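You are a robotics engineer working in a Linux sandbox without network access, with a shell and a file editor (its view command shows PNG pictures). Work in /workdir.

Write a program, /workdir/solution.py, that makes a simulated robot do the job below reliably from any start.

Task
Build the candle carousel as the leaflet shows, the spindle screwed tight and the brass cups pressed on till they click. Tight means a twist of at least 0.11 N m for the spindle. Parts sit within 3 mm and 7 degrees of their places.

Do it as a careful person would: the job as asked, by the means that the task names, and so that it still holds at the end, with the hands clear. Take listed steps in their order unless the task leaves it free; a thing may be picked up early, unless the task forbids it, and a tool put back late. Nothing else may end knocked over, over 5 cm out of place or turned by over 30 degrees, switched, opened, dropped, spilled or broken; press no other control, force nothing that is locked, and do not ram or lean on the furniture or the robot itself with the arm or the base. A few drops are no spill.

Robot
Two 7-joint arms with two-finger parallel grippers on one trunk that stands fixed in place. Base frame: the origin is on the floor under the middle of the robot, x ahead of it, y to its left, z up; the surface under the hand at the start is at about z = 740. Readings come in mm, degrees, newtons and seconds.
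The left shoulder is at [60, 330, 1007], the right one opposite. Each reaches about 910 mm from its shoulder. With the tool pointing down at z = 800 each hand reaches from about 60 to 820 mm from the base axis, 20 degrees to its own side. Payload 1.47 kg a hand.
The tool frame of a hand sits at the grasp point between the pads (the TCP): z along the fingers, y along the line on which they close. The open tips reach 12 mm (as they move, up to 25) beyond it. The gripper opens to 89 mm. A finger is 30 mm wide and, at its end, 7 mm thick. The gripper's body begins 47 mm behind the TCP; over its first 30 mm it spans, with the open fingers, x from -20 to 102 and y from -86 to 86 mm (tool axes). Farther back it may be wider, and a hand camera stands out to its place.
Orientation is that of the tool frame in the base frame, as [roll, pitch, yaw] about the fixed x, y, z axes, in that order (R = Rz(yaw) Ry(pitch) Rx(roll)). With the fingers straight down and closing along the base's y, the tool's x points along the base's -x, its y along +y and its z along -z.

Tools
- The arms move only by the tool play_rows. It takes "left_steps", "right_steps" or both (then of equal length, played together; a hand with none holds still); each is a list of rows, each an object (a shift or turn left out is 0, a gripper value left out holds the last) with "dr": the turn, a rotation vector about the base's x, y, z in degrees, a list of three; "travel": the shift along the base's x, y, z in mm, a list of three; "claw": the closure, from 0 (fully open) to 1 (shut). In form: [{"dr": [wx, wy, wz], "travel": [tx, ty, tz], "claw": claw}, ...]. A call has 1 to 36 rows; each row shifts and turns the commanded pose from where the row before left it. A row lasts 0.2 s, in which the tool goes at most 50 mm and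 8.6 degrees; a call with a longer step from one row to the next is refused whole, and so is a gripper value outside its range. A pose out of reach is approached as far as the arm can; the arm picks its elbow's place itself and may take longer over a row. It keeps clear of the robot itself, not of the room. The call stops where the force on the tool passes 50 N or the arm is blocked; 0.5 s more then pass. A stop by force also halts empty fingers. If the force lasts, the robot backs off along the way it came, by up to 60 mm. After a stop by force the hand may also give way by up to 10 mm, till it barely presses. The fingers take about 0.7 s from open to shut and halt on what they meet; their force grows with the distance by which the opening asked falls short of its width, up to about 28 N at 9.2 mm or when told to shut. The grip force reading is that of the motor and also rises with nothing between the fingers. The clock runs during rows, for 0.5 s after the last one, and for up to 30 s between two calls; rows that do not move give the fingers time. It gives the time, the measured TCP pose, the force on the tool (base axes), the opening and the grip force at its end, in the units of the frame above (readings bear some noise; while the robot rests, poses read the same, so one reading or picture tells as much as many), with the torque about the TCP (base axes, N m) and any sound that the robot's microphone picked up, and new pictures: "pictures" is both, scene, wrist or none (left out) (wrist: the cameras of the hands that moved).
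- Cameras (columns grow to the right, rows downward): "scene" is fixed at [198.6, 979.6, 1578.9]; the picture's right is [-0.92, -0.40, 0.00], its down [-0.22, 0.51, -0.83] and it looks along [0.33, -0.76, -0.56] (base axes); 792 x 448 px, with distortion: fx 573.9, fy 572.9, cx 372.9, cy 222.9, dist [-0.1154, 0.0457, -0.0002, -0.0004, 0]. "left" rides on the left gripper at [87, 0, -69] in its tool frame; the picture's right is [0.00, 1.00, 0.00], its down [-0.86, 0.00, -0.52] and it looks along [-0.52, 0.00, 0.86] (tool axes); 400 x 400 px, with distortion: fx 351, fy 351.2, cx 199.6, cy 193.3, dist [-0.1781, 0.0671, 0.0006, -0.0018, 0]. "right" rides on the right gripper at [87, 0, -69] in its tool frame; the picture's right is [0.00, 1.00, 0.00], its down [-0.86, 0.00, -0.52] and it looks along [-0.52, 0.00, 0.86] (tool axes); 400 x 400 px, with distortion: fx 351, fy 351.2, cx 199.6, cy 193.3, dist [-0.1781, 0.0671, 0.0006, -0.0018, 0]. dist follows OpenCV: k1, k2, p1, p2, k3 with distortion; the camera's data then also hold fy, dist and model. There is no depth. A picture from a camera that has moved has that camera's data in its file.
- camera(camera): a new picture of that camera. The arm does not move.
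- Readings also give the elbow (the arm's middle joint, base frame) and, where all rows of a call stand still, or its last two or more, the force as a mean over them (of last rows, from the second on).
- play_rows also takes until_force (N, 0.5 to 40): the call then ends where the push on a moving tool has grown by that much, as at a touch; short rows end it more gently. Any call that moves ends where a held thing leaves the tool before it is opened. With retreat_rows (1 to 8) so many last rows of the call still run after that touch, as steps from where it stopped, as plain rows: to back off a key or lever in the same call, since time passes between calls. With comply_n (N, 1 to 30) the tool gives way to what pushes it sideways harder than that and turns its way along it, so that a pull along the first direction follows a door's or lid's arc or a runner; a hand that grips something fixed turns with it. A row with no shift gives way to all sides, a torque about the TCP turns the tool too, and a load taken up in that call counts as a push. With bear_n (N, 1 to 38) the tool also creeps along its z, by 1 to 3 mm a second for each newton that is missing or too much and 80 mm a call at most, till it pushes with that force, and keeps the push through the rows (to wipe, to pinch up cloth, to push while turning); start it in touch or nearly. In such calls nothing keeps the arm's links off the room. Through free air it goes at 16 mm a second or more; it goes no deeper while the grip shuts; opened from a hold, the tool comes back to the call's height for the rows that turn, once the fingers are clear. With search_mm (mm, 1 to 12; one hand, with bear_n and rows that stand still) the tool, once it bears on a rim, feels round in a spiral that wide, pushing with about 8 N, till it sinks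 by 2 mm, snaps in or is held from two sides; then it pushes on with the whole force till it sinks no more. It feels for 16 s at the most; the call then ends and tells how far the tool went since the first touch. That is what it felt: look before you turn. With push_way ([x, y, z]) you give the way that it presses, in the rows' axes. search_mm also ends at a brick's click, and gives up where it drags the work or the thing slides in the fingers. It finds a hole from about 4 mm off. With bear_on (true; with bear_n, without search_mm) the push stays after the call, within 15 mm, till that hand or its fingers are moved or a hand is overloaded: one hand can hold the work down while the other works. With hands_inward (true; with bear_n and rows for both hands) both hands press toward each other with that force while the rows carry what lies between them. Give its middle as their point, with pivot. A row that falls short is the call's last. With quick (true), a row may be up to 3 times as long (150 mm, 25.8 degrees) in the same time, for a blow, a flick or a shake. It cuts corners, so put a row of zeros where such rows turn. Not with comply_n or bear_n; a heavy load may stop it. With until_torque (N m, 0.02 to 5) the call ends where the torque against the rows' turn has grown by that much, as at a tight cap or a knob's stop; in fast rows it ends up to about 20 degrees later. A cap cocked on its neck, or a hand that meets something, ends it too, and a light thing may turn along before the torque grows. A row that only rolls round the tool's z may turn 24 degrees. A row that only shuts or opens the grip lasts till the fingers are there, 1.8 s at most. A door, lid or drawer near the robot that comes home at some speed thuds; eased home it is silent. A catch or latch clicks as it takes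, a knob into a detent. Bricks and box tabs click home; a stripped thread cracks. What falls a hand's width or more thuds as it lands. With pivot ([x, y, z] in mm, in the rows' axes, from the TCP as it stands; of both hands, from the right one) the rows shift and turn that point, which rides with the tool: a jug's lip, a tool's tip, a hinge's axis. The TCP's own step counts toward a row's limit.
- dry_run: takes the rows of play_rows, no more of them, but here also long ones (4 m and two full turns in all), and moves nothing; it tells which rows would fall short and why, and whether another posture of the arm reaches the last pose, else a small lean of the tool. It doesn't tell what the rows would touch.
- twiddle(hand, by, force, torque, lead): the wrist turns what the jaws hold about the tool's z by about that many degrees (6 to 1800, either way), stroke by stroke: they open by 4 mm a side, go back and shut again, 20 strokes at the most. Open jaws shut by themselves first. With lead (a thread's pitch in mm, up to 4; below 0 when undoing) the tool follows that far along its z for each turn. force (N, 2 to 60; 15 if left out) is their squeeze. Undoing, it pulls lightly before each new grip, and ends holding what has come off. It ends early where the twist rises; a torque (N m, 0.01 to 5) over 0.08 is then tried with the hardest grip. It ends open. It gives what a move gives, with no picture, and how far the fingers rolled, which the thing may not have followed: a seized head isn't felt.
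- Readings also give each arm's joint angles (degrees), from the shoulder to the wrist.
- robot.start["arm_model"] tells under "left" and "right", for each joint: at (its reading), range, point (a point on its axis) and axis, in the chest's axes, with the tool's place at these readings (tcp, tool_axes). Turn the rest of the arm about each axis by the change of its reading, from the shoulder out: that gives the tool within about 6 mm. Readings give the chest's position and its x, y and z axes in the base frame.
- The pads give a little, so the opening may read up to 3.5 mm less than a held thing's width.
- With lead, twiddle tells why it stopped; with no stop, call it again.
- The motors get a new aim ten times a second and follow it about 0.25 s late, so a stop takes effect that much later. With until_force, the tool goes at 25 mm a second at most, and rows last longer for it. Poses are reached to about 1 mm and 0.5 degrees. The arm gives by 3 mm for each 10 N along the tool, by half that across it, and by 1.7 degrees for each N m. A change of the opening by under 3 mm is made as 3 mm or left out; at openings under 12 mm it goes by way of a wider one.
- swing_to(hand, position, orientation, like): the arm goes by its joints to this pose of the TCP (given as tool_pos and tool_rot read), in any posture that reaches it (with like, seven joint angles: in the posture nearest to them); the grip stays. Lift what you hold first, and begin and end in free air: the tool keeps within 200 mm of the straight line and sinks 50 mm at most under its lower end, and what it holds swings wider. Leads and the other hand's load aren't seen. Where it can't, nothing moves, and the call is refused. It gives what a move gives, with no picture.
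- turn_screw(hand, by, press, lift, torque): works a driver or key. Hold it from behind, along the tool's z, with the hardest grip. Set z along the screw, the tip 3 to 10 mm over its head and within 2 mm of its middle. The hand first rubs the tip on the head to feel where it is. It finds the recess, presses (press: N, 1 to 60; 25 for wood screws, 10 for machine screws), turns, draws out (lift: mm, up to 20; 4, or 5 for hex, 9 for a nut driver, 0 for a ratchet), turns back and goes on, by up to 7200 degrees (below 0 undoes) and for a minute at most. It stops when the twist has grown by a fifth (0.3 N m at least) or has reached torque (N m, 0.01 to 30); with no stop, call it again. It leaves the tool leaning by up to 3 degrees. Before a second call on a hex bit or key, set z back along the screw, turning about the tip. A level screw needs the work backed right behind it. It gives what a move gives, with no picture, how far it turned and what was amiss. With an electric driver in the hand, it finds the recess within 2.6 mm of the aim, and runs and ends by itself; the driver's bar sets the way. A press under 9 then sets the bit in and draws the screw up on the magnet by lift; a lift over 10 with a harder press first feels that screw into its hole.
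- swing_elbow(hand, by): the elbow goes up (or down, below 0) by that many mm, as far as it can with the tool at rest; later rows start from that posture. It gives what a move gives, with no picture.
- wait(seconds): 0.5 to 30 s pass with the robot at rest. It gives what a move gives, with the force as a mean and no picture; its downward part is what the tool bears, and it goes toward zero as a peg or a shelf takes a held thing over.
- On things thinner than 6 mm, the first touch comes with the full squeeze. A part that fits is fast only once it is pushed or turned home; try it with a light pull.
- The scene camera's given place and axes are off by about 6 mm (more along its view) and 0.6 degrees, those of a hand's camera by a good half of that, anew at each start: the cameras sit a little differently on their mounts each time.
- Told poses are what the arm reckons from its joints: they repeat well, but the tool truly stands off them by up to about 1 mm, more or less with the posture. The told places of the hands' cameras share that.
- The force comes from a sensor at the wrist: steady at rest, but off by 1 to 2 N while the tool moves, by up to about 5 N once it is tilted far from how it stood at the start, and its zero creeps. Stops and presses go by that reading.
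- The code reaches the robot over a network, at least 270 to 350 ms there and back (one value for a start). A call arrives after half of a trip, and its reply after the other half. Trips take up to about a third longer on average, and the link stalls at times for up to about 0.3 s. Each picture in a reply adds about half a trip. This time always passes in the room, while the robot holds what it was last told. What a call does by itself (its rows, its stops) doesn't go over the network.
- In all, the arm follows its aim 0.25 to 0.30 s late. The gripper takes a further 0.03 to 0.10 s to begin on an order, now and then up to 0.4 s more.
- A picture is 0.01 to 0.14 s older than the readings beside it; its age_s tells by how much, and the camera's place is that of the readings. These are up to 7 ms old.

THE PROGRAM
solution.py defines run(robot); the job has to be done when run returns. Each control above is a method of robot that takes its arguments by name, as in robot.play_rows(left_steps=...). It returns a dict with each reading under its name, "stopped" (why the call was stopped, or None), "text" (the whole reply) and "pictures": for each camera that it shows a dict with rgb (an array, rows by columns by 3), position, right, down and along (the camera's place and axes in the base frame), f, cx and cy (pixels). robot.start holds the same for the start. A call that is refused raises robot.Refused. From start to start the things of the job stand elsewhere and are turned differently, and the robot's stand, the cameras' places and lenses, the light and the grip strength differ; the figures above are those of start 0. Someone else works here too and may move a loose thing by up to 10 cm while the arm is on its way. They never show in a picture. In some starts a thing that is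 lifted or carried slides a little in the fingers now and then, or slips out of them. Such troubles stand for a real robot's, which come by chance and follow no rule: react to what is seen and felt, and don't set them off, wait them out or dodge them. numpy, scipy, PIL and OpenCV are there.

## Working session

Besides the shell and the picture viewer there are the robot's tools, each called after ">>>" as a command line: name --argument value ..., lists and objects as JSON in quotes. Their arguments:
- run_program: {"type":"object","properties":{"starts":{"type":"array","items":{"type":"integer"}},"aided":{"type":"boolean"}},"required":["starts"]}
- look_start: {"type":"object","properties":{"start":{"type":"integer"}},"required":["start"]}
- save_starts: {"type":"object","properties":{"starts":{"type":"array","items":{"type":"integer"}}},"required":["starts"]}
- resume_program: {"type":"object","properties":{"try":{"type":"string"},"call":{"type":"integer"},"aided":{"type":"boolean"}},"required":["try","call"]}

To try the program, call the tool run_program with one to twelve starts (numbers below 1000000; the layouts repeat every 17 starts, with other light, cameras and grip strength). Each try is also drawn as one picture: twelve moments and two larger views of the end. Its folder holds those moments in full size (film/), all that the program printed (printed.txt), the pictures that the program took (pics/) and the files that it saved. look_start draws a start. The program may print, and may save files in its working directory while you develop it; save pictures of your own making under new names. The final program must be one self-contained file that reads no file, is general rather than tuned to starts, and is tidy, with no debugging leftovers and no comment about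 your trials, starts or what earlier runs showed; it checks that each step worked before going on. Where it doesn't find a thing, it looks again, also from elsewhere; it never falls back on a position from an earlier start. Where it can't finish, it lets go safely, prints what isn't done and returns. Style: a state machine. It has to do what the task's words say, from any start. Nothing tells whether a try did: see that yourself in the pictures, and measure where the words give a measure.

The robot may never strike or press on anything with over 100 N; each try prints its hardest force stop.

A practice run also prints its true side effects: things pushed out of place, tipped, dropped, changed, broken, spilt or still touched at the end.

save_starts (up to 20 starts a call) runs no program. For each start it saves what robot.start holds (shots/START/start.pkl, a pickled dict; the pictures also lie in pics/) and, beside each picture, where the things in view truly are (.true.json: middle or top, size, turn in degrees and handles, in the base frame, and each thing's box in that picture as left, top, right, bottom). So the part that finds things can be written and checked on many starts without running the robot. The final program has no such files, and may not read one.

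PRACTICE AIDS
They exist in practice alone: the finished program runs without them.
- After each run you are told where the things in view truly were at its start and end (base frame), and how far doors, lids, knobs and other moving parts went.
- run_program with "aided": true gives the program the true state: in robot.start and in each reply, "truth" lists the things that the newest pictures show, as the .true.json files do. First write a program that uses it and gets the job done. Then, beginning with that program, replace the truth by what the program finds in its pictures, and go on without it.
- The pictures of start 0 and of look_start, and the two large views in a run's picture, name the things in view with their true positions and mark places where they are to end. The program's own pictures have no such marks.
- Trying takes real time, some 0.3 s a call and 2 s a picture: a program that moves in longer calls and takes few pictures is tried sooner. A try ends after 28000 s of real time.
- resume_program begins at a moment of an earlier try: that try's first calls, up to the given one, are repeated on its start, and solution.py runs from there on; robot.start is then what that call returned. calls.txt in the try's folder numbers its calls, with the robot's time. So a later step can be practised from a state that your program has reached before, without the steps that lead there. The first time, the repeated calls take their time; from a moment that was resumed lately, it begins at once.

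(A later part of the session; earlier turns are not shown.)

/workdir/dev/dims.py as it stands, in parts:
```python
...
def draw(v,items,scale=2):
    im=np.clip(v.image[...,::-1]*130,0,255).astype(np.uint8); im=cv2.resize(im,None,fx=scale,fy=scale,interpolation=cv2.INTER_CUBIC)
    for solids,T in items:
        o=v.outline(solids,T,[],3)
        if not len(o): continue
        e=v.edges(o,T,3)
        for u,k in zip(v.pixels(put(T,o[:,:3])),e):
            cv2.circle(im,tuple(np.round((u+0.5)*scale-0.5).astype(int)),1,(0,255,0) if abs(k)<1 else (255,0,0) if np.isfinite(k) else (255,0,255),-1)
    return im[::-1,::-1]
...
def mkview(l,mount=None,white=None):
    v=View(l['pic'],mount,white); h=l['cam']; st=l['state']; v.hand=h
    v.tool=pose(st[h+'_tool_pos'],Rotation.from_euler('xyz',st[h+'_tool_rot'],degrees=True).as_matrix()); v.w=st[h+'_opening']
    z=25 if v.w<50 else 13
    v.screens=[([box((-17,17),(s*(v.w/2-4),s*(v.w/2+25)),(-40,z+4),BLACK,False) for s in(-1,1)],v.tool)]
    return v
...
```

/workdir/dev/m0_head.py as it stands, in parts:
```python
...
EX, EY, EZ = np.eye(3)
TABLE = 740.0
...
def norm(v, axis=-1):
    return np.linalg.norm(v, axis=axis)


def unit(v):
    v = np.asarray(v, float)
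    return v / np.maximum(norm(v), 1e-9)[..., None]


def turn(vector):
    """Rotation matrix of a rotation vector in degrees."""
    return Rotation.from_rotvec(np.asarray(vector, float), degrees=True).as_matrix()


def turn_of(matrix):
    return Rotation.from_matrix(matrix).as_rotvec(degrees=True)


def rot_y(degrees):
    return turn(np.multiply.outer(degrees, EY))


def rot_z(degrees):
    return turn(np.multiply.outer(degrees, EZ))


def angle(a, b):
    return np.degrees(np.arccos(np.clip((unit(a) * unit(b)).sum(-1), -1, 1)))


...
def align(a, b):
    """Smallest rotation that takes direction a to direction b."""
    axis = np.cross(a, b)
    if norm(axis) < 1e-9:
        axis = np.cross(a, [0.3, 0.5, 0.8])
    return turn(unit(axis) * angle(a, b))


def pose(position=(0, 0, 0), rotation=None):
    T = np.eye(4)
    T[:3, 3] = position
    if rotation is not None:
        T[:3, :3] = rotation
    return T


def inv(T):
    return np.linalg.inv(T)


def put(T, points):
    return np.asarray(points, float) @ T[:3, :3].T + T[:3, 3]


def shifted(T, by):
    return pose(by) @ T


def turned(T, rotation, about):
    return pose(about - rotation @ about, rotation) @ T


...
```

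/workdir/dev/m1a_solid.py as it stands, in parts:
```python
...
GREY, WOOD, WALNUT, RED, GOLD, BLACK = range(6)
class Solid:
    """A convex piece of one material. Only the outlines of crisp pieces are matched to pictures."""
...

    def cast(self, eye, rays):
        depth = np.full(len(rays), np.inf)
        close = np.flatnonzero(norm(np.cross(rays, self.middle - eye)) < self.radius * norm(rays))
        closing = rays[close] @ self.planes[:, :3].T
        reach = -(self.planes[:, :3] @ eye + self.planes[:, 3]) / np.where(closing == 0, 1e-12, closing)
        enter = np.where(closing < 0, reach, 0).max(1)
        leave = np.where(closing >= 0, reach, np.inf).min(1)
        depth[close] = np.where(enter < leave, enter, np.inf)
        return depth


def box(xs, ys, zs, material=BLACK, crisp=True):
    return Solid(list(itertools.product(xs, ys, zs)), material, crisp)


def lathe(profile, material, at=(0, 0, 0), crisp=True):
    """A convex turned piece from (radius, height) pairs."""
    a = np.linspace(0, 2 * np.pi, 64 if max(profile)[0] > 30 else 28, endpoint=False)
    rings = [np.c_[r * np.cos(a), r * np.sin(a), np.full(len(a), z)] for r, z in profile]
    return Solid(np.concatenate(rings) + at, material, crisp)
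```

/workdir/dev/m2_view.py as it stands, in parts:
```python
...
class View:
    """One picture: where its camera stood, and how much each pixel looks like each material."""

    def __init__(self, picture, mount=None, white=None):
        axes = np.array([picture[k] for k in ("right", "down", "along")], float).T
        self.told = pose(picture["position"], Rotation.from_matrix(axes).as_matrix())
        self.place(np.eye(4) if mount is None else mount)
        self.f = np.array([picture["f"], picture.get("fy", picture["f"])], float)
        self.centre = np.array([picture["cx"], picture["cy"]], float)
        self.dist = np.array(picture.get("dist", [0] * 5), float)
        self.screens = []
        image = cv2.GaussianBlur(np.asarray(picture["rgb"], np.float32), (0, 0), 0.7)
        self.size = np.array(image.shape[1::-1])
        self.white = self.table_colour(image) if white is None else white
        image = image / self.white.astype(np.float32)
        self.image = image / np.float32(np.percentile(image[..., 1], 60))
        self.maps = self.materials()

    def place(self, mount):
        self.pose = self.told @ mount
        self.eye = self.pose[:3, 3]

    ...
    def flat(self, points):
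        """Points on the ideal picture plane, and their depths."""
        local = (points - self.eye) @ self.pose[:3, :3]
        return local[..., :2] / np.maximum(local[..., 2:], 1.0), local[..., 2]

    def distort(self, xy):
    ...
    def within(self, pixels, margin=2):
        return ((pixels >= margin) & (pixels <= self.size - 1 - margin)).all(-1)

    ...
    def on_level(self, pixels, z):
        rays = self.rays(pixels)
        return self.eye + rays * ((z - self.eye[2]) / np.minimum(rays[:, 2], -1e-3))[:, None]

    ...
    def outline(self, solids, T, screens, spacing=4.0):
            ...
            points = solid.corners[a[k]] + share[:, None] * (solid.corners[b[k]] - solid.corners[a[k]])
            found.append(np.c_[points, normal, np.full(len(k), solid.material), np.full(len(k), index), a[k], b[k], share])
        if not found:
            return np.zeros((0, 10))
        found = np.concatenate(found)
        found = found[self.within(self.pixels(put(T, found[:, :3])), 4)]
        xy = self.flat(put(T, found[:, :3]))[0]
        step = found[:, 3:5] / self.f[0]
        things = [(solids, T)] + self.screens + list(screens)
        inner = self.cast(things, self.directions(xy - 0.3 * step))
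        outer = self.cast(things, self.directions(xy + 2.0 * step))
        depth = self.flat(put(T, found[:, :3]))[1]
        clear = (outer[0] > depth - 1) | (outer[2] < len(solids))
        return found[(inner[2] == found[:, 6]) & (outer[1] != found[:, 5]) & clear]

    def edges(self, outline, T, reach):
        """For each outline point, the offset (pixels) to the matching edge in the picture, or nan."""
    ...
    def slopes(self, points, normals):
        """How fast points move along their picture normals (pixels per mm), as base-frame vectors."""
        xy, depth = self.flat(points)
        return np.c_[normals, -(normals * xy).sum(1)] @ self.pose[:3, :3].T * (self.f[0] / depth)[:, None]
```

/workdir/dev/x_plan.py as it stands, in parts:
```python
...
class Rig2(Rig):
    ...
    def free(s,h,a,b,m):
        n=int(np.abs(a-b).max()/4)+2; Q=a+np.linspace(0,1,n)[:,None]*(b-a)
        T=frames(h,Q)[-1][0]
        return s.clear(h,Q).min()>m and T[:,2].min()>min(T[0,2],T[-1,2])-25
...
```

View /workdir/view/a.png

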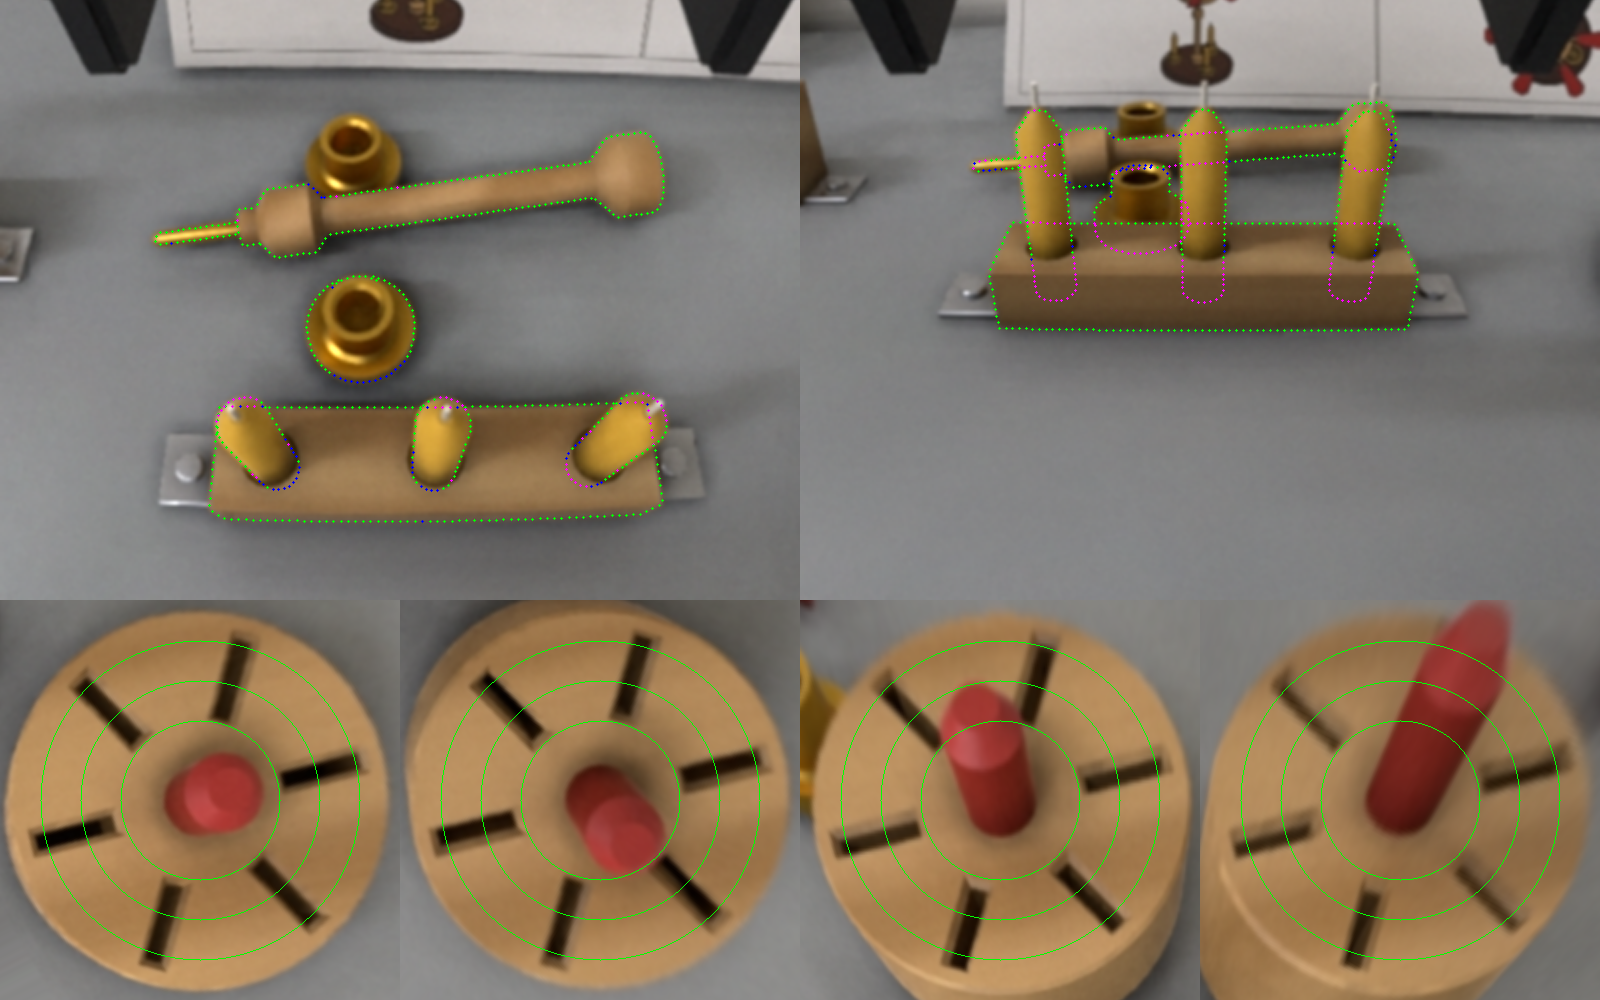

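```bash
cd /workdir/dev
cat > m1b_parts.py <<'E'
def skin(solids, spacing):
    """Evenly spread surface points: position, normal, material and the area each stands for."""
    rng = np.random.default_rng(0)
    out = []
    for solid in solids:
        faces = solid.corners[solid.hull.simplices]
        areas = norm(np.cross(faces[:, 1] - faces[:, 0], faces[:, 2] - faces[:, 0])) / 2
        count = max(6, int(areas.sum() / spacing ** 2))
        face = rng.choice(len(faces), 12 * count, p=areas / areas.sum())
        points = np.einsum("nk,nkj->nj", rng.dirichlet([1, 1, 1], len(face)), faces[face])
        normals = solid.hull.equations[face, :3]
        where, chosen, gap = np.c_[points, normals * spacing], [0], np.inf
        for _ in range(count - 1):
            gap = np.minimum(gap, norm(where - where[chosen[-1]]))
            chosen.append(gap.argmax())
        rows = np.c_[points, normals, np.full((len(face), 2), [solid.material, areas.sum() / count])][chosen]
        for other in solids:
            if other is not solid:
                rows = rows[other.distance(rows[:, :3]) > 0.01]
        out.append(rows)
    return np.concatenate(out)


def cloud_of(solids, spacing):
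    points = np.concatenate([s.corners for s in solids] + [skin(solids, spacing)[:, :3]])
    return points[np.sort(np.unique((points / (0.5 * spacing)).round(), axis=0, return_index=True)[1])]


def tip_reach(opening):
    """How far the finger tips stand beyond the TCP."""
    return math.sqrt(56.9 ** 2 - (min(opening, 89) / 2 - 8.3) ** 2) - 31.5


def hand_boxes(inner, outer):
    """Middles and half sizes of boxes that hold the hand at all openings from inner to outer."""
    near, far, tip, back = inner / 2, outer / 2, max(tip_reach(inner), tip_reach(outer)), tip_reach(outer)
    spans = [((-31, 31), (-56, 56), (-100, -44)), ((-41, 41), (-56, 56), (-165, -100)),
             ((-61, -28), (-20, 20), (-124, -80)), ((69, 116), (-19, 19), (-104, -61)), ((35, 90), (-9, 9), (-130, -88))]
    for s in (-1, 1):
        spans += [((-15.3, 15.3), (s * near, s * (far + 7.3)), (back - 45, tip)),
                  ((-9, 9), (s * near, s * (far + 13.5)), (back - 45, tip - 4)),
                  ((-17, 17), (s * near, s * (far + 21)), (-47, tip - 37)),
                  ((-9, 9), (s * near, s * (57 + 0.75 * far)), (-55 - 0.85 * far, tip - 56))]
    spans = np.array(spans, float)
    return spans.mean(2), np.ptp(spans, axis=2) / 2


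def box_corners(boxes):
    return (boxes[0][:, None] + boxes[1][:, None] * np.array(list(itertools.product((-1, 1), repeat=3)))).reshape(-1, 3)


def box_points(boxes):
    """Points along all edges of the boxes."""
    out = []
    for middle, half in zip(*boxes):
        marks = np.array(list(itertools.product(*(np.linspace(-1, 1, int(h / 3.5) + 2) for h in half))))
        out.append(middle + half * marks[(abs(marks) == 1).sum(1) >= 2])
    return np.concatenate(out)


def box_gap(boxes, points):
    """Least distance from any of the points to the boxes; below zero inside."""
    if not len(points):
        return np.inf
    beyond = abs(points[:, None] - boxes[0]) - boxes[1]
    deepest = beyond.max(2).min()
    return deepest if deepest < 0 else math.sqrt((np.maximum(beyond, 0) ** 2).sum(2).min())


def hand_solids(opening):
    """The hand as cameras see it; its pads are exact enough to tell a camera's place on its mount."""
    tip, y = tip_reach(opening), opening / 2
    solids = []
    for s in (-1, 1):
        edge = [(15.4, tip - 45), (15.4, tip - 1.2), (14.2, tip)]
        solids += [Solid([(a * x, s * (y + t), z) for a in (-1, 1) for t in (0.4, 7.35) for x, z in edge], BLACK),
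                   box((-10, 10), (s * (y + 5), s * (y + 15)), (tip - 45, tip - 3), crisp=False),
                   box((-17, 17), (s * (y + 1), s * (y + 24)), (-50, tip - 34), crisp=False),
                   box((-9, 9), (s * (y + 10), s * (57 + 0.7 * y)), (-55 - 0.8 * y, tip - 52), crisp=False)]
    return solids + [box((-32, 32), (-55, 55), (-250, -46), crisp=False)]


LENS = pose((87, 0, -69), Rotation.from_matrix([[0, -0.855, -0.519], [1, 0, 0], [0, -0.519, 0.855]]).as_matrix())
LENS_BOX = [box((72, 112), (-15, 15), (-100, -64), crisp=False)]


class Grasp:
    """A pose of the tool in a part's frame. A fitting grasp is one with which the part can be mounted."""

    def __init__(self, tool, width, cost, fitting, slack=12):
        self.tool, self.width, self.cost, self.fitting, self.slack = tool, width, cost, fitting, slack
        self.opening = width + slack


def pinches(spot, closing, down, width, depth, leans, cost=0.0, fitting=True, lean_cost=0.0):
    """Grasps that come along 'down', leant about the closing line, and reach 'depth' past the spot."""
    across = np.cross(closing, down)
    for lean, flip in itertools.product(leans, (1, -1)):
        axes = turn(closing * lean) @ np.array([across, closing, down]).T
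        side = -1 if lean > 0 else 1
        corner = spot + down * depth + across * side * (15 - abs(lean) / 3)
        tcp = corner - axes @ [15 * side, 0, tip_reach(width)]
        yield Grasp(pose(tcp, axes * [flip, flip, 1]), width, cost + lean_cost * abs(lean), fitting)


def askew(grasp, spot, rotation, cost):
    """The same grasp with the tool turned off square: the closing pads bring a light part into line."""
    spread = 0.55 * norm(turn_of(rotation))
    return Grasp(turned(grasp.tool, rotation, spot), grasp.width, grasp.cost + cost, False, grasp.slack + spread)


def directions(count):
    k = np.arange(count) + 0.5
    z = 1 - 2 * k / count
    return np.c_[np.sqrt(1 - z * z) * np.cos(2.39996 * k), np.sqrt(1 - z * z) * np.sin(2.39996 * k), z]


def all_round(attitudes, step):
    return np.array([rot_z(a) @ attitude for attitude in attitudes for a in np.arange(0, 360, step)])


class Kind:
    """A sort of part: its shape, the material and point it is found by, how it may rest and be held."""

    def __init__(self, name, solids, key, anchor, rests, grasps, foot=(0, 0, 0), turned_part=True, grain=4.0):
        self.name, self.solids, self.key, self.rests, self.round = name, solids, key, np.array(rests), turned_part
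        self.anchor, self.foot = np.array(anchor, float), np.array(foot, float)
        self.cloud = cloud_of(solids, grain)
        self.hull = self.cloud[ConvexHull(self.cloud).vertices]
        self.reach = norm(self.hull - self.anchor).max()
        self.skin = skin(solids, math.sqrt(sum(s.hull.area for s in solids) / 130))
        self.spins = [pose(rotation=rot_z(a)) for a in range(0, 360, 15)] if turned_part else [np.eye(4)]
        self.grasps = [g for g in grasps if box_gap(hand_boxes(g.opening - 11, g.opening), put(inv(g.tool), self.cloud)) > 0]


BASE_TOP, STUD_CIRCLE, CUP_FLOOR, PIN_FOOT, HUB_TOP, SLOT_INNER = 21.3, 55.0, 10.0, 157.0, 44.0, 22.0
STUDS = [rot_z(a) @ EX * STUD_CIRCLE + EZ * BASE_TOP for a in (0, 120, 240)]
SLOTS = [pose(rotation=rot_z(a)) @ pose((SLOT_INNER, 0, HUB_TOP)) for a in range(0, 360, 60)]
UPRIGHT, OVERTURNED = np.eye(3), rot_y(180)
PITCH = turn(EX * 30.15)


def base_kind():
    solids = [lathe([(84.7, 3.3), (84.7, 15.2), (78.5, BASE_TOP)], WALNUT),
              lathe([(2.9, BASE_TOP), (2.9, 31), (1.9, 32.2)], GOLD)]
    solids += [lathe([(2.3, 0), (2.3, 4.5), (1.3, 5.5)], GOLD, stud) for stud in STUDS]
    solids.append(lathe([(70, 0), (70, 3.3)], BLACK, crisp=False))
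    grasps = pinches(EZ * 28, EY, -EZ, 6, 4.7, (0, 15, 30, 45), lean_cost=0.2)
    return Kind("base", solids, WALNUT, (0, 0, BASE_TOP), [UPRIGHT], grasps, grain=6)


def spindle_kind():
    solids = [lathe([(15.8, 0), (15.8, 13), (7, 22.2)], WOOD), lathe([(6.9, 22.2), (6.9, 125.5)], WOOD),
              lathe([(6.9, 125.5), (12.8, 130), (12.8, 146), (6.8, 151)], WOOD), lathe([(6.8, 151), (6.8, PIN_FOOT)], WOOD),
              lathe([(2.2, PIN_FOOT), (2.2, 188), (1, 190)], GOLD)]
    grasps = []
    for height, cost in ((75, 0), (55, 2), (100, 3)):
        grasps += pinches(EZ * height, EY, EX, 14, 9, (0, 15, 30, 45), cost, lean_cost=0.03)
        grasps += pinches(EZ * height, EY, EX, 14, 9, (-20, -40), cost + 3, fitting=False)
    grasps += pinches(EZ * 138, EY, -EZ, 26, 10, (0,), 2)
    return Kind("spindle", solids, WOOD, (0, 0, 75), [UPRIGHT, *all_round([rot_y(91.3)], 6)], grasps)


def cup_kind():
    solids = [lathe([(18.5, 0), (18.9, 1.5), (18.9, 8.7)], GOLD), lathe([(11.4, 8.7), (11.4, 23.7)], GOLD)]
    grasps = [*pinches(EZ * 17, EY, -EZ, 23, 7, (0, 10, 20, 30, 40, 50, 65), lean_cost=0.15),
              *pinches(EZ * 17, EY, -EZ, 23, 7, (80, 90), 12, fitting=False),
              *pinches(EZ * 4, EY, -EZ, 38, 2, (0, 20, 40), 15, fitting=False),
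              *pinches(EZ * 4, EY, EZ, 38, 4, (0, 20, 40, 60, 80), 10, fitting=False)]
    return Kind("cup", solids, GOLD, (0, 0, 10), [UPRIGHT, OVERTURNED, *all_round([rot_y(116), rot_y(90)], 20)], grasps, grain=3)


def candle_kind():
    solids = [lathe([(6.9, 0), (6.9, 57.5), (2.7, 64.5)], GOLD)]
    grasps = [*pinches(EZ * 45, EY, -EZ, 14, 13, (0, 10, 20, 30, 45), lean_cost=0.1),
              *pinches(EZ * 43, EY, EX, 14, 5, (50, 35, 20), 6),
              *pinches(EZ * 14, EY, EX, 14, 5, (0, -20, -40, 20), 8, fitting=False),
              *pinches(EZ * 43, EY, EX, 14, 5, (0, -25), 8, fitting=False)]
    return Kind("candle", solids, GOLD, (0, 0, 35), [UPRIGHT, *all_round([rot_y(90)], 12)], grasps, grain=3)


def hub_kind():
    solids = [lathe([(46.9, 21.8), (47.9, 22.8), (47.9, HUB_TOP - 1), (46.9, HUB_TOP)], WOOD),
              lathe([(8.9, HUB_TOP), (8.9, 59.6), (4.5, 64)], RED), lathe([(17, 0), (17, 21.8)], WOOD, crisp=False)]
    grasps = [*pinches(EZ * 53, EY, -EZ, 18, 7, (0, 15, 30, 45, 60), lean_cost=0.2),
              *pinches(EZ * 12, EY, EZ, 34, 7, (0, 25, 50, 70), 12, fitting=False),
              *pinches(EZ * 33 - EX * 36, EZ, EX, 22, 10, (0, 30), 15, fitting=False)]
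    rests = [UPRIGHT, *all_round([rot_y(a) for a in (35, 90, 155)], 20)]
    return Kind("hub", solids, WOOD, (0, 0, 35), rests, grasps, grain=5)


def vane_kind():
    blade = [(x, s * w, t) for x, w in ((32, 7.9), (83.4, 18.8), (92.5, 8.9)) for s in (-1, 1) for t in (-1.1, 1.1)]
    solids = [box((0, 35.6), (-1.9, 1.9), (0, 21.7), WOOD), box((0, 19.8), (-1.9, 1.9), (-21.6, 0), WOOD),
              Solid(np.array(blade) @ PITCH.T + EZ * 12.9, RED)]
    grasps = list(pinches(np.array([13.0, 0, 12]), EY, -EZ, 4, 9, (0, 15, 30, -15, -30), lean_cost=0.1))
    edge, face = PITCH[:, 1], PITCH[:, 2]
    for side, (x, depth, cost) in itertools.product((1, -1), ((72, 6, 0), (72, 0, 3), (60, 3, 4), (80, 2, 4))):
        spot = np.array([x, 0, 12.9])
        for grasp in pinches(spot, face, edge * side, 2.2, depth, range(-75, 76, 15), cost, False, 0.04):
            grasps.append(grasp)
            if x == 72:
                grasps += [askew(grasp, spot, turn(grasp.tool[:3, axis] * a), 0.5 * abs(a))
                           for axis, a in itertools.product((0, 2), (-30, -15, 15, 30))]
    rests = all_round([UPRIGHT] + [rot_y(-10) @ turn(EX * a) for a in (90, -90, 60, -60, 120, -120)], 15)
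    return Kind("vane", solids, RED, (65, 0, 12.9), rests, grasps, (10, 0, -21.6), False, 3)


# ---------------------------------------------------------------- the workplace, measured from the candle rack


class Room:
    """The bolted racks, and the walls, leaflets and other kit that the arms have to keep off."""

    RACKS = [box((-15.8, 15.8), (-67.5, 67.5), (0, 22), WOOD), box((106.5, 141.5), (-585, -295), (0, 23.4), WOOD)]
    LEAFLETS = [Solid([(x, y, z) for y in ys for x, z in ((188, 0), (366, 270), (385, 0))], GREY, False)
                for ys in ((-368, 58), (333, 770))]
    OTHER_KIT = [box((62, 100), (178, 340), (0, 48), GREY, False), box((72, 90), (186, 330), (0, 165), GREY, False),
                 box((-128, 0), (243, 350), (0, 24), GREY, False), box((-150, 160), (385, 800), (0, 130), GREY, False)]
    RIGHT_WALL, BACK_WALL = -750.0, 388.0
    HOLES = [(0, y, 5) for y in (-50, 0, 50)]

    def __init__(self, T):
        self.pose = T
        self.cloud = put(T, cloud_of(self.RACKS, 5))

    def gap(self, points):
        """Distance of each point from walls, leaflets and the other kit."""
        local = put(inv(self.pose), points)
        gaps = [local[..., 1] - self.RIGHT_WALL, self.BACK_WALL - local[..., 0]]
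        return np.min(gaps + [solid.distance(local) for solid in self.LEAFLETS + self.OTHER_KIT], axis=0)

    def screens(self):
        return [(self.RACKS + self.LEAFLETS + self.OTHER_KIT, self.pose)]


E
python3 - <<'E'
s=open('m1a_solid.py').read()
s=s.replace('''    def cast(self, eye''','''    def distance(self, points):
        """Distance of points from the piece (at least); below zero inside."""
        return (points @ self.planes[:, :3].T + self.planes[:, 3]).max(-1)

    def cast(self, eye''')
open('m1a_solid.py','w').write(s)
E
cat > m2b_fit.py <<'E'
# ---------------------------------------------------------------- fitting shapes to pictures

LOOSE = (8.0, 8.0, 8.0, 10.0, 10.0, 10.0)
LEVEL = (8.0, 8.0, 0.6, 0.15, 0.15, 10.0)
FIXED = (1e-3,) * 6


class Body:
    """A shape whose pose is being fitted. 'spread' is the doubt about it along and about 'axes'."""

    def __init__(self, solids, T, spread=LOOSE, axes=None, pivot=None, only=None):
        self.solids, self.pose, self.spread, self.only = solids, T.copy(), np.array(spread, float), only
        self.axes = np.eye(3) if axes is None else axes
        self.pivot = np.mean([s.middle for s in solids], axis=0) if pivot is None else pivot
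        self.support, self.count = 0.0, 0

    def good(self, support=0.6, count=15):
        return self.support >= support and self.count >= count


def fit(bodies, views, screens=(), reaches=(10, 6, 3, 2), datum=None, mounts=None):
    """Move the bodies till their outlines lie on the pictures' edges.

    Each picture but the datum may shift a little, since an arm stands off its told pose. With mounts
    (a pose for each hand's camera) the cameras' places on their mounts are fitted too.
    """
    names = list(mounts or ())
    first_view, first_mount = 6 * len(bodies), 6 * len(bodies) + 4 * len(views)
    spread = np.concatenate([b.spread for b in bodies] + [[1e-3 if v is datum else v.doubt] * 3 + [0.3] for v in views]
                            + [[4, 4, 4, 0.5, 0.5, 0.5]] * len(names))
    total = np.zeros(len(spread))
    for final, reach in [(False, r) for r in reaches] + [(True, 2)]:
        rows, offsets, weights, tallies = [], [], [], np.zeros((len(bodies), 2))
        for (i, body), (j, view) in itertools.product(enumerate(bodies), enumerate(views)):
            if body.only not in (None, view):
                continue
            drift = total[first_view + 4 * j:][:4]
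            T = body.pose if body.only else shifted(body.pose, drift[:3])
            hiding = list(screens) + [(b.solids, shifted(b.pose, drift[:3])) for b in bodies if b is not body and not b.only]
            outline = view.outline(body.solids, T, [] if body.only else view.screens + hiding)
            if len(outline) < 3:
                continue
            offset = view.edges(outline, T, reach) - drift[3]
            tallies[i] += (abs(offset) < 1.3).sum(), len(offset)
            outline, offset = outline[np.isfinite(offset)], offset[np.isfinite(offset)]
            points = put(T, outline[:, :3])
            slope = view.slopes(points, outline[:, 3:5])
            row = np.zeros((len(points), len(spread)))
            row[:, 6 * i:6 * i + 6] = np.c_[slope @ body.axes, np.radians(np.cross(points - put(T, body.pivot), slope)) @ body.axes]
            if not body.only:
                row[:, first_view + 4 * j:][:, :4] = np.c_[slope, np.ones(len(points))]
            if view.name in names:
                axes = view.pose[:3, :3]
                row[:, first_mount + 6 * names.index(view.name):][:, :6] = \
                    -np.c_[slope @ axes, np.radians(np.cross(points - view.eye, slope)) @ axes]
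            rows.append(row)
            offsets.append(offset)
            weights.append(np.full(len(offset), 4 * min(1, 50 / max(len(offset), 1))))
        for body, (matched, count) in zip(bodies, tallies):
            body.support, body.count = matched / max(count, 1), int(matched)
        if final or not rows:
            return
        rows, offsets, weights = np.concatenate(rows), np.concatenate(offsets), np.concatenate(weights)
        step = np.zeros(len(spread))
        for scale in (1.0, 0.6, 0.35, 0.25, 0.25):
            weighted = rows.T * (weights / (1 + ((offsets - rows @ step) / max(0.5, scale * reach)) ** 2))
            step = np.linalg.solve(weighted @ rows + np.diag(spread ** -2), weighted @ offsets - total * spread ** -2)
        total += step
        for i, body in enumerate(bodies):
            move, spin = step[6 * i:6 * i + 6].reshape(2, 3) @ body.axes.T
            body.pose = shifted(turned(body.pose, turn(spin), put(body.pose, body.pivot)), move)
        for k, name in enumerate(names):
            move, spin = step[first_mount + 6 * k:][:6].reshape(2, 3)
            mounts[name] = mounts[name] @ pose(move, turn(spin))
        for view in views:
            if view.name in names:
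                view.place(mounts[view.name])


class Evidence:
    """What speaks for and against each material at each pixel, with known things left out."""

    CELL = 3

    def __init__(self, view, known):
        self.view = view
        columns, rows = -(-view.size // self.CELL)
        grid = (np.mgrid[:rows, :columns][::-1].reshape(2, -1).T + 0.5) * self.CELL - 0.5
        rays = view.rays(grid)
        depth = view.cast(view.screens + known, rays)[0].reshape(rows, columns)
        depth = cv2.erode(np.minimum(depth, 1e5).astype(np.float32), np.ones((3, 3)))
        self.depth = cv2.resize(depth, None, fx=self.CELL, fy=self.CELL, interpolation=cv2.INTER_NEAREST)
        self.depth = self.depth[:view.size[1], :view.size[0]]
        taken = self.depth < 1e5
        self.votes = view.maps * np.where(taken, 0.5, 1.3)[..., None] - 0.3 - 0.7 * view.maps[..., GREY:GREY + 1]
        self.free = view.maps * ~taken[..., None]

    def seeds(self, material, height, spacing):
        """Rays through unexplained pixels of a material, about 'spacing' mm apart at that height."""
        mask = cv2.blur(np.ascontiguousarray(self.free[..., material]), (3, 3)) > 0.6
        pixels = np.argwhere(mask)[::2, ::-1].astype(float)
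        if not len(pixels):
            return np.zeros((0, 3))
        spots = self.view.on_level(pixels, height)
        return spots[np.unique((spots / spacing).round(), axis=0, return_index=True)[1]]

    def weigh(self, surface, rotations, positions):
        """For each pose, the area (mm2) that the picture confirms less the area it denies, and the area in sight."""
        points = np.einsum("nij,kj->nki", rotations, surface[:, :3]) + positions[:, None]
        sight = unit(np.einsum("nji,nj->ni", rotations, self.view.eye - points.mean(1)))
        area = np.maximum(sight @ surface[:, 3:6].T, 0) * surface[:, 7]
        xy, depth = self.view.flat(points)
        pixels = self.view.distort(xy)
        u, v = np.moveaxis(np.clip(pixels.round(), 0, self.view.size - 1).astype(int), -1, 0)
        area = area * self.view.within(pixels, 0) * (depth > 10) * (self.depth[v, u] > depth - 4)
        return (self.votes[v, u, surface[:, 6].astype(int)] * area).sum(1), area.sum(1)


def weigh(evidence, surface, rotations, positions):
    total = np.zeros((2, len(positions)))
    for start in range(0, len(positions), 4000):
        part = slice(start, start + 4000)
        for item in evidence:
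            total[:, part] += item.weigh(surface, rotations[part], positions[part])
    return total


def polish(kind, evidence, T, grounded):
    """Random search round a pose for the best match of areas."""
    rng = np.random.default_rng(1)
    rotation, anchor = T[:3, :3], put(T, kind.anchor)
    for scale in (1.0, 0.7, 0.5, 0.35, 0.2):
        noise = rng.normal(0, scale, (160, 6)) * np.repeat([4.0, min(12, 500 / kind.reach)], 3) * (np.arange(160) > 0)[:, None]
        rotations, anchors = turn(noise[:, 3:]) @ rotation, anchor + noise[:, :3]
        positions = anchors - rotations @ kind.anchor
        score = weigh(evidence, kind.skin, rotations, positions)[0]
        if grounded:
            floating = (rotations[:, 2] @ kind.hull.T).min(1) + positions[:, 2] - TABLE
            score -= abs(score.max()) * np.where(floating < 0, -0.03, 0.004) * floating
        best = np.argsort(-score)[:5]
        rotation, anchor = turn(noise[best, 3:].mean(0)) @ rotation, anchors[best].mean(0)
    return pose(anchor - rotation @ kind.anchor, rotation)


def settle(kind, body, views, screens, datum):
    """Fit once more as standing square on the table, if the part nearly does."""
    if kind.round and angle(body.pose[:3, 2], EZ) < 9 and abs(body.pose[2, 3] - TABLE) < 5 and kind.name != "candle":
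        level = turned(body.pose, align(body.pose[:3, 2], EZ), put(body.pose, kind.anchor))
        level[2, 3] = TABLE
        body = Body(kind.solids, level, LEVEL)
        fit([body], views, screens, (4, 2), datum)
    return body


def best_of(kind, evidence, screens, rotations, positions, tries, grounded, datum=None):
    """Polish and fit the most promising of many poses; returns the body that fits best, or None."""
    score = weigh(evidence, kind.skin, rotations, positions)[0]
    views, best, merit = [e.view for e in evidence], None, 0
    for _ in range(tries):
        if not len(score) or score.max() < 60:
            break
        k = score.argmax()
        anchors = positions + rotations @ kind.anchor
        alike = angle(rotations[:, :, 2], rotations[k, :, 2]) < 25
        if not kind.round:
            alike &= angle(rotations[:, :, 0], rotations[k, :, 0]) < 25
        score[alike & (norm(anchors - anchors[k]) < max(15, 0.3 * kind.reach))] = -1
        body = Body(kind.solids, polish(kind, evidence, pose(positions[k], rotations[k]), grounded))
        fit([body], views, screens, (8, 5, 3, 2), datum)
        if grounded:
            body = settle(kind, body, views, screens, datum)
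        confirmed, seen = weigh(evidence, kind.skin, body.pose[None, :3, :3], body.pose[None, :3, 3])[:, 0]
        body.match = confirmed / max(seen, 1)
        if body.good(0.4) and body.match > 0.3 and confirmed * body.support > merit:
            best, merit = body, confirmed * body.support
        if best is body and body.good(0.85, 40) and body.match > 0.75:
            break
    return best


def any_attitude(kind):
    if kind.round:
        return np.array([align(EZ, d) for d in directions(200)])
    return np.array([align(EX, d) @ turn(EX * a) for d in directions(100) for a in range(0, 360, 22)])


def search(kind, evidence, screens, near, radius, thorough=False):
    """Look for a part that rests within 'radius' of a place. Thorough: also leaning or raised in any way."""
    spacing = max(5.0, 0.12 * min(kind.reach, 60))
    found = []
    for item in evidence:
        spots = item.seeds(kind.key, TABLE + 15, spacing)
        spots = spots[norm(spots[:, :2] - near[:2]) < radius + 30]
        if not len(spots):
            continue
        sets = [(spots, kind.rests, (0, 5) if kind.name in ("candle", "vane") else (0,))]
        if thorough:
            crowd = np.array([len(n) for n in cKDTree(spots).query_ball_point(spots, 0.45 * kind.reach)], float)
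            cores = []
            while crowd.max() > 1 and len(cores) < 3:
                close = norm(spots - spots[crowd.argmax()]) < 0.45 * kind.reach
                cores.append(spots[close].mean(0))
                crowd[norm(spots - cores[-1]) < 0.7 * kind.reach] = 0
            sets.append((np.reshape(cores, (-1, 3)), any_attitude(kind), (0, 10, 22)))
        for seeds, rotations, lifts in sets:
            seeds = seeds[np.random.default_rng(2).permutation(len(seeds))[:16000 // len(rotations)]]
            heights = TABLE - (rotations[:, 2] @ (kind.hull - kind.anchor).T).min(1)
            for lift in lifts:
                rays = seeds - item.view.eye
                anchors = item.view.eye + rays[:, None] * ((heights + lift - item.view.eye[2]) / rays[:, 2:])[..., None]
                poses = np.tile(rotations, (len(seeds), 1, 1)), (anchors - rotations @ kind.anchor).reshape(-1, 3)
                score = weigh([item], kind.skin[::2], *poses)[0] - 1e6 * (norm(anchors[..., :2] - near[:2]).ravel() > radius)
                keep = np.argsort(-score)[:400]
                found.append([p[keep[score[keep] > 0]] for p in poses])
    if not found:
        return None
    rotations, positions = (np.concatenate(p) for p in zip(*found))
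    return best_of(kind, evidence, screens, rotations, positions, 8 if thorough else 4, True)


def spin_of(views, T, points, order, cue):
    """The turn (degrees) about a part's axis at which a pattern of that order matches the pictures best."""
    turns = np.arange(0, 360 / order, 0.5)
    total = np.zeros(len(turns))
    for view in views:
        spots = put(T, np.einsum("nij,kj->nki", rot_z(turns), points))
        pixels = view.pixels(spots)
        total += (cue(view, pixels) * view.within(pixels)).sum(1)
    return turns[total.argmax()], total.max() - np.median(total)


E
python3 - <<'E'
s=open('m2_view.py').read()
s=s.replace('''    def __init__(self, picture, mount=None, white=None):
''','''    def __init__(self, picture, name, mount=None, white=None):
        self.name, self.doubt = name, 6.0 if name == "scene" else 0.8
''')
s=s.replace("things = [(solids, T)] + self.screens + list(screens)","things = [(solids, T)] + list(screens)")
open('m2_view.py','w').write(s)
s=open('dims.py').read()
s=s.replace("View(l['pic'],mount,white)","View(l['pic'],l['cam'],mount,white)").replace("o=v.outline(solids,T,[],3)","o=v.outline(solids,T,v.screens,3)")
open('dims.py','w').write(s)
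E
cat m0_head.py m1a_solid.py m1b_parts.py m2_view.py m2b_fit.py > lib.py
cat > t1.py <<'E'
import time; t0=time.time()
from dims import *
K={k.name:k for k in (base_kind(),spindle_kind(),cup_kind(),candle_kind(),hub_kind(),vane_kind())}
print(time.time()-t0,{n:(len(k.cloud),len(k.skin),len(k.grasps),sum(g.fitting for g in k.grasps)) for n,k in K.items()})
L=pickle.load(open('../runs/004_start0/log.pkl','rb'))
D,M,Ts=pickle.load(open('f2.pkl','rb'))
w=View(L[0]['pic'],'right').white
room=Room(pose([610,245,740]))
def V(i):
    v=mkview(L[i],M,w); v.screens=[(hand_solids(v.w),v.tool)]; return v
ims=[]
for name,idx,near,th in (('vane',(0,3),(418,-67),True),('vane',(24,27),(783,-262),True),('vane',(24,26),(698,-320),True),('cup',(12,14),(498,-165),False),('hub',(19,23),(442,-238),False),('base',(28,),(587,17),False)):
    vs=[V(i) for i in idx]; t0=time.time()
    ev=[Evidence(v,room.screens()) for v in vs]; t1=time.time()
    b=search(K[name],ev,room.screens(),np.array(near),60,th)
    print(name,'%.2f %.2f'%(t1-t0,time.time()-t1),b and (b.support,b.count,b.match,b.pose[:3,3].round(1),Rotation.from_matrix(b.pose[:3,:3]).as_euler('xyz',degrees=True).round(1)))
    ims.append(draw(vs[0],[(b.solids,b.pose)] if b else [],1))
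grid(ims,'a.png',3)
E
python3 t1.py
```

```text
2.302884578704834 {'base': (1776, 113, 8, 8), 'spindle': (756, 120, 36, 24), 'cup': (554, 110, 34, 14), 'candle': (363, 129, 28, 16), 'hub': (1156, 121, 22, 10), 'vane': (692, 124, 292, 6)}
vane 0.07 0.70 (np.float64(0.9703703703703703), 262, np.float64(0.8678670431218911), array([ 430.2, -110.3,  741.6]), array([-89.9,  -9.9, 106.2]))
vane 0.06 0.66 (np.float64(0.9696969696969697), 128, np.float64(0.7838839685142275), array([ 821.4, -248.9,  741.7]), array([ -89.9,  -26.7, -163.8]))
vane 0.05 1.23 (np.float64(0.9583333333333334), 161, np.float64(0.5943116196503836), array([ 744.4, -319.2,  767.2]), array([  -0.2,    3.1, -179.8]))
cup 0.04 0.32 (np.float64(0.8454545454545455), 93, np.float64(0.7433540047034896), array([ 497.4, -164.8,  739.8]), array([-0. , -0. , -9.6]))
hub 0.04 0.43 (np.float64(0.9938080495356038), 321, np.float64(0.9278247913540741), array([ 441.3, -237.7,  739.8]), array([ -0.1,  -0. , -15.9]))
base 0.02 0.07 (np.float64(0.9193548387096774), 171, np.float64(0.8093704696040741), array([586.4,  17.2, 740.2]), array([-0., -0.,  1.]))
```

```bash
cd /workdir; ls; ls dev; wc -l dev/*.py
```

```text
dev
pics
runs
shots
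solution.py
start0
view
dims.py
e1.py
e2.py
f1.pkl
f1.py
f2.pkl
f2.py
f3.py
lib.py
lib0.py
m0_head.py
m1a_solid.py
m1b_parts.py
m2_view.py
m2b_fit.py
t1.py
tools.py
x_base.py
x_kin.py
x_plan.py
    92 dev/dims.py
    31 dev/e1.py
    28 dev/e2.py
    18 dev/f1.py
    31 dev/f2.py
    26 dev/f3.py
   766 dev/lib.py
    79 dev/lib0.py
    93 dev/m0_head.py
    41 dev/m1a_solid.py
   236 dev/m1b_parts.py
   165 dev/m2_view.py
   231 dev/m2b_fit.py
    18 dev/t1.py
    31 dev/tools.py
    43 dev/x_base.py
    53 dev/x_kin.py
    48 dev/x_plan.py
  2030 total
```

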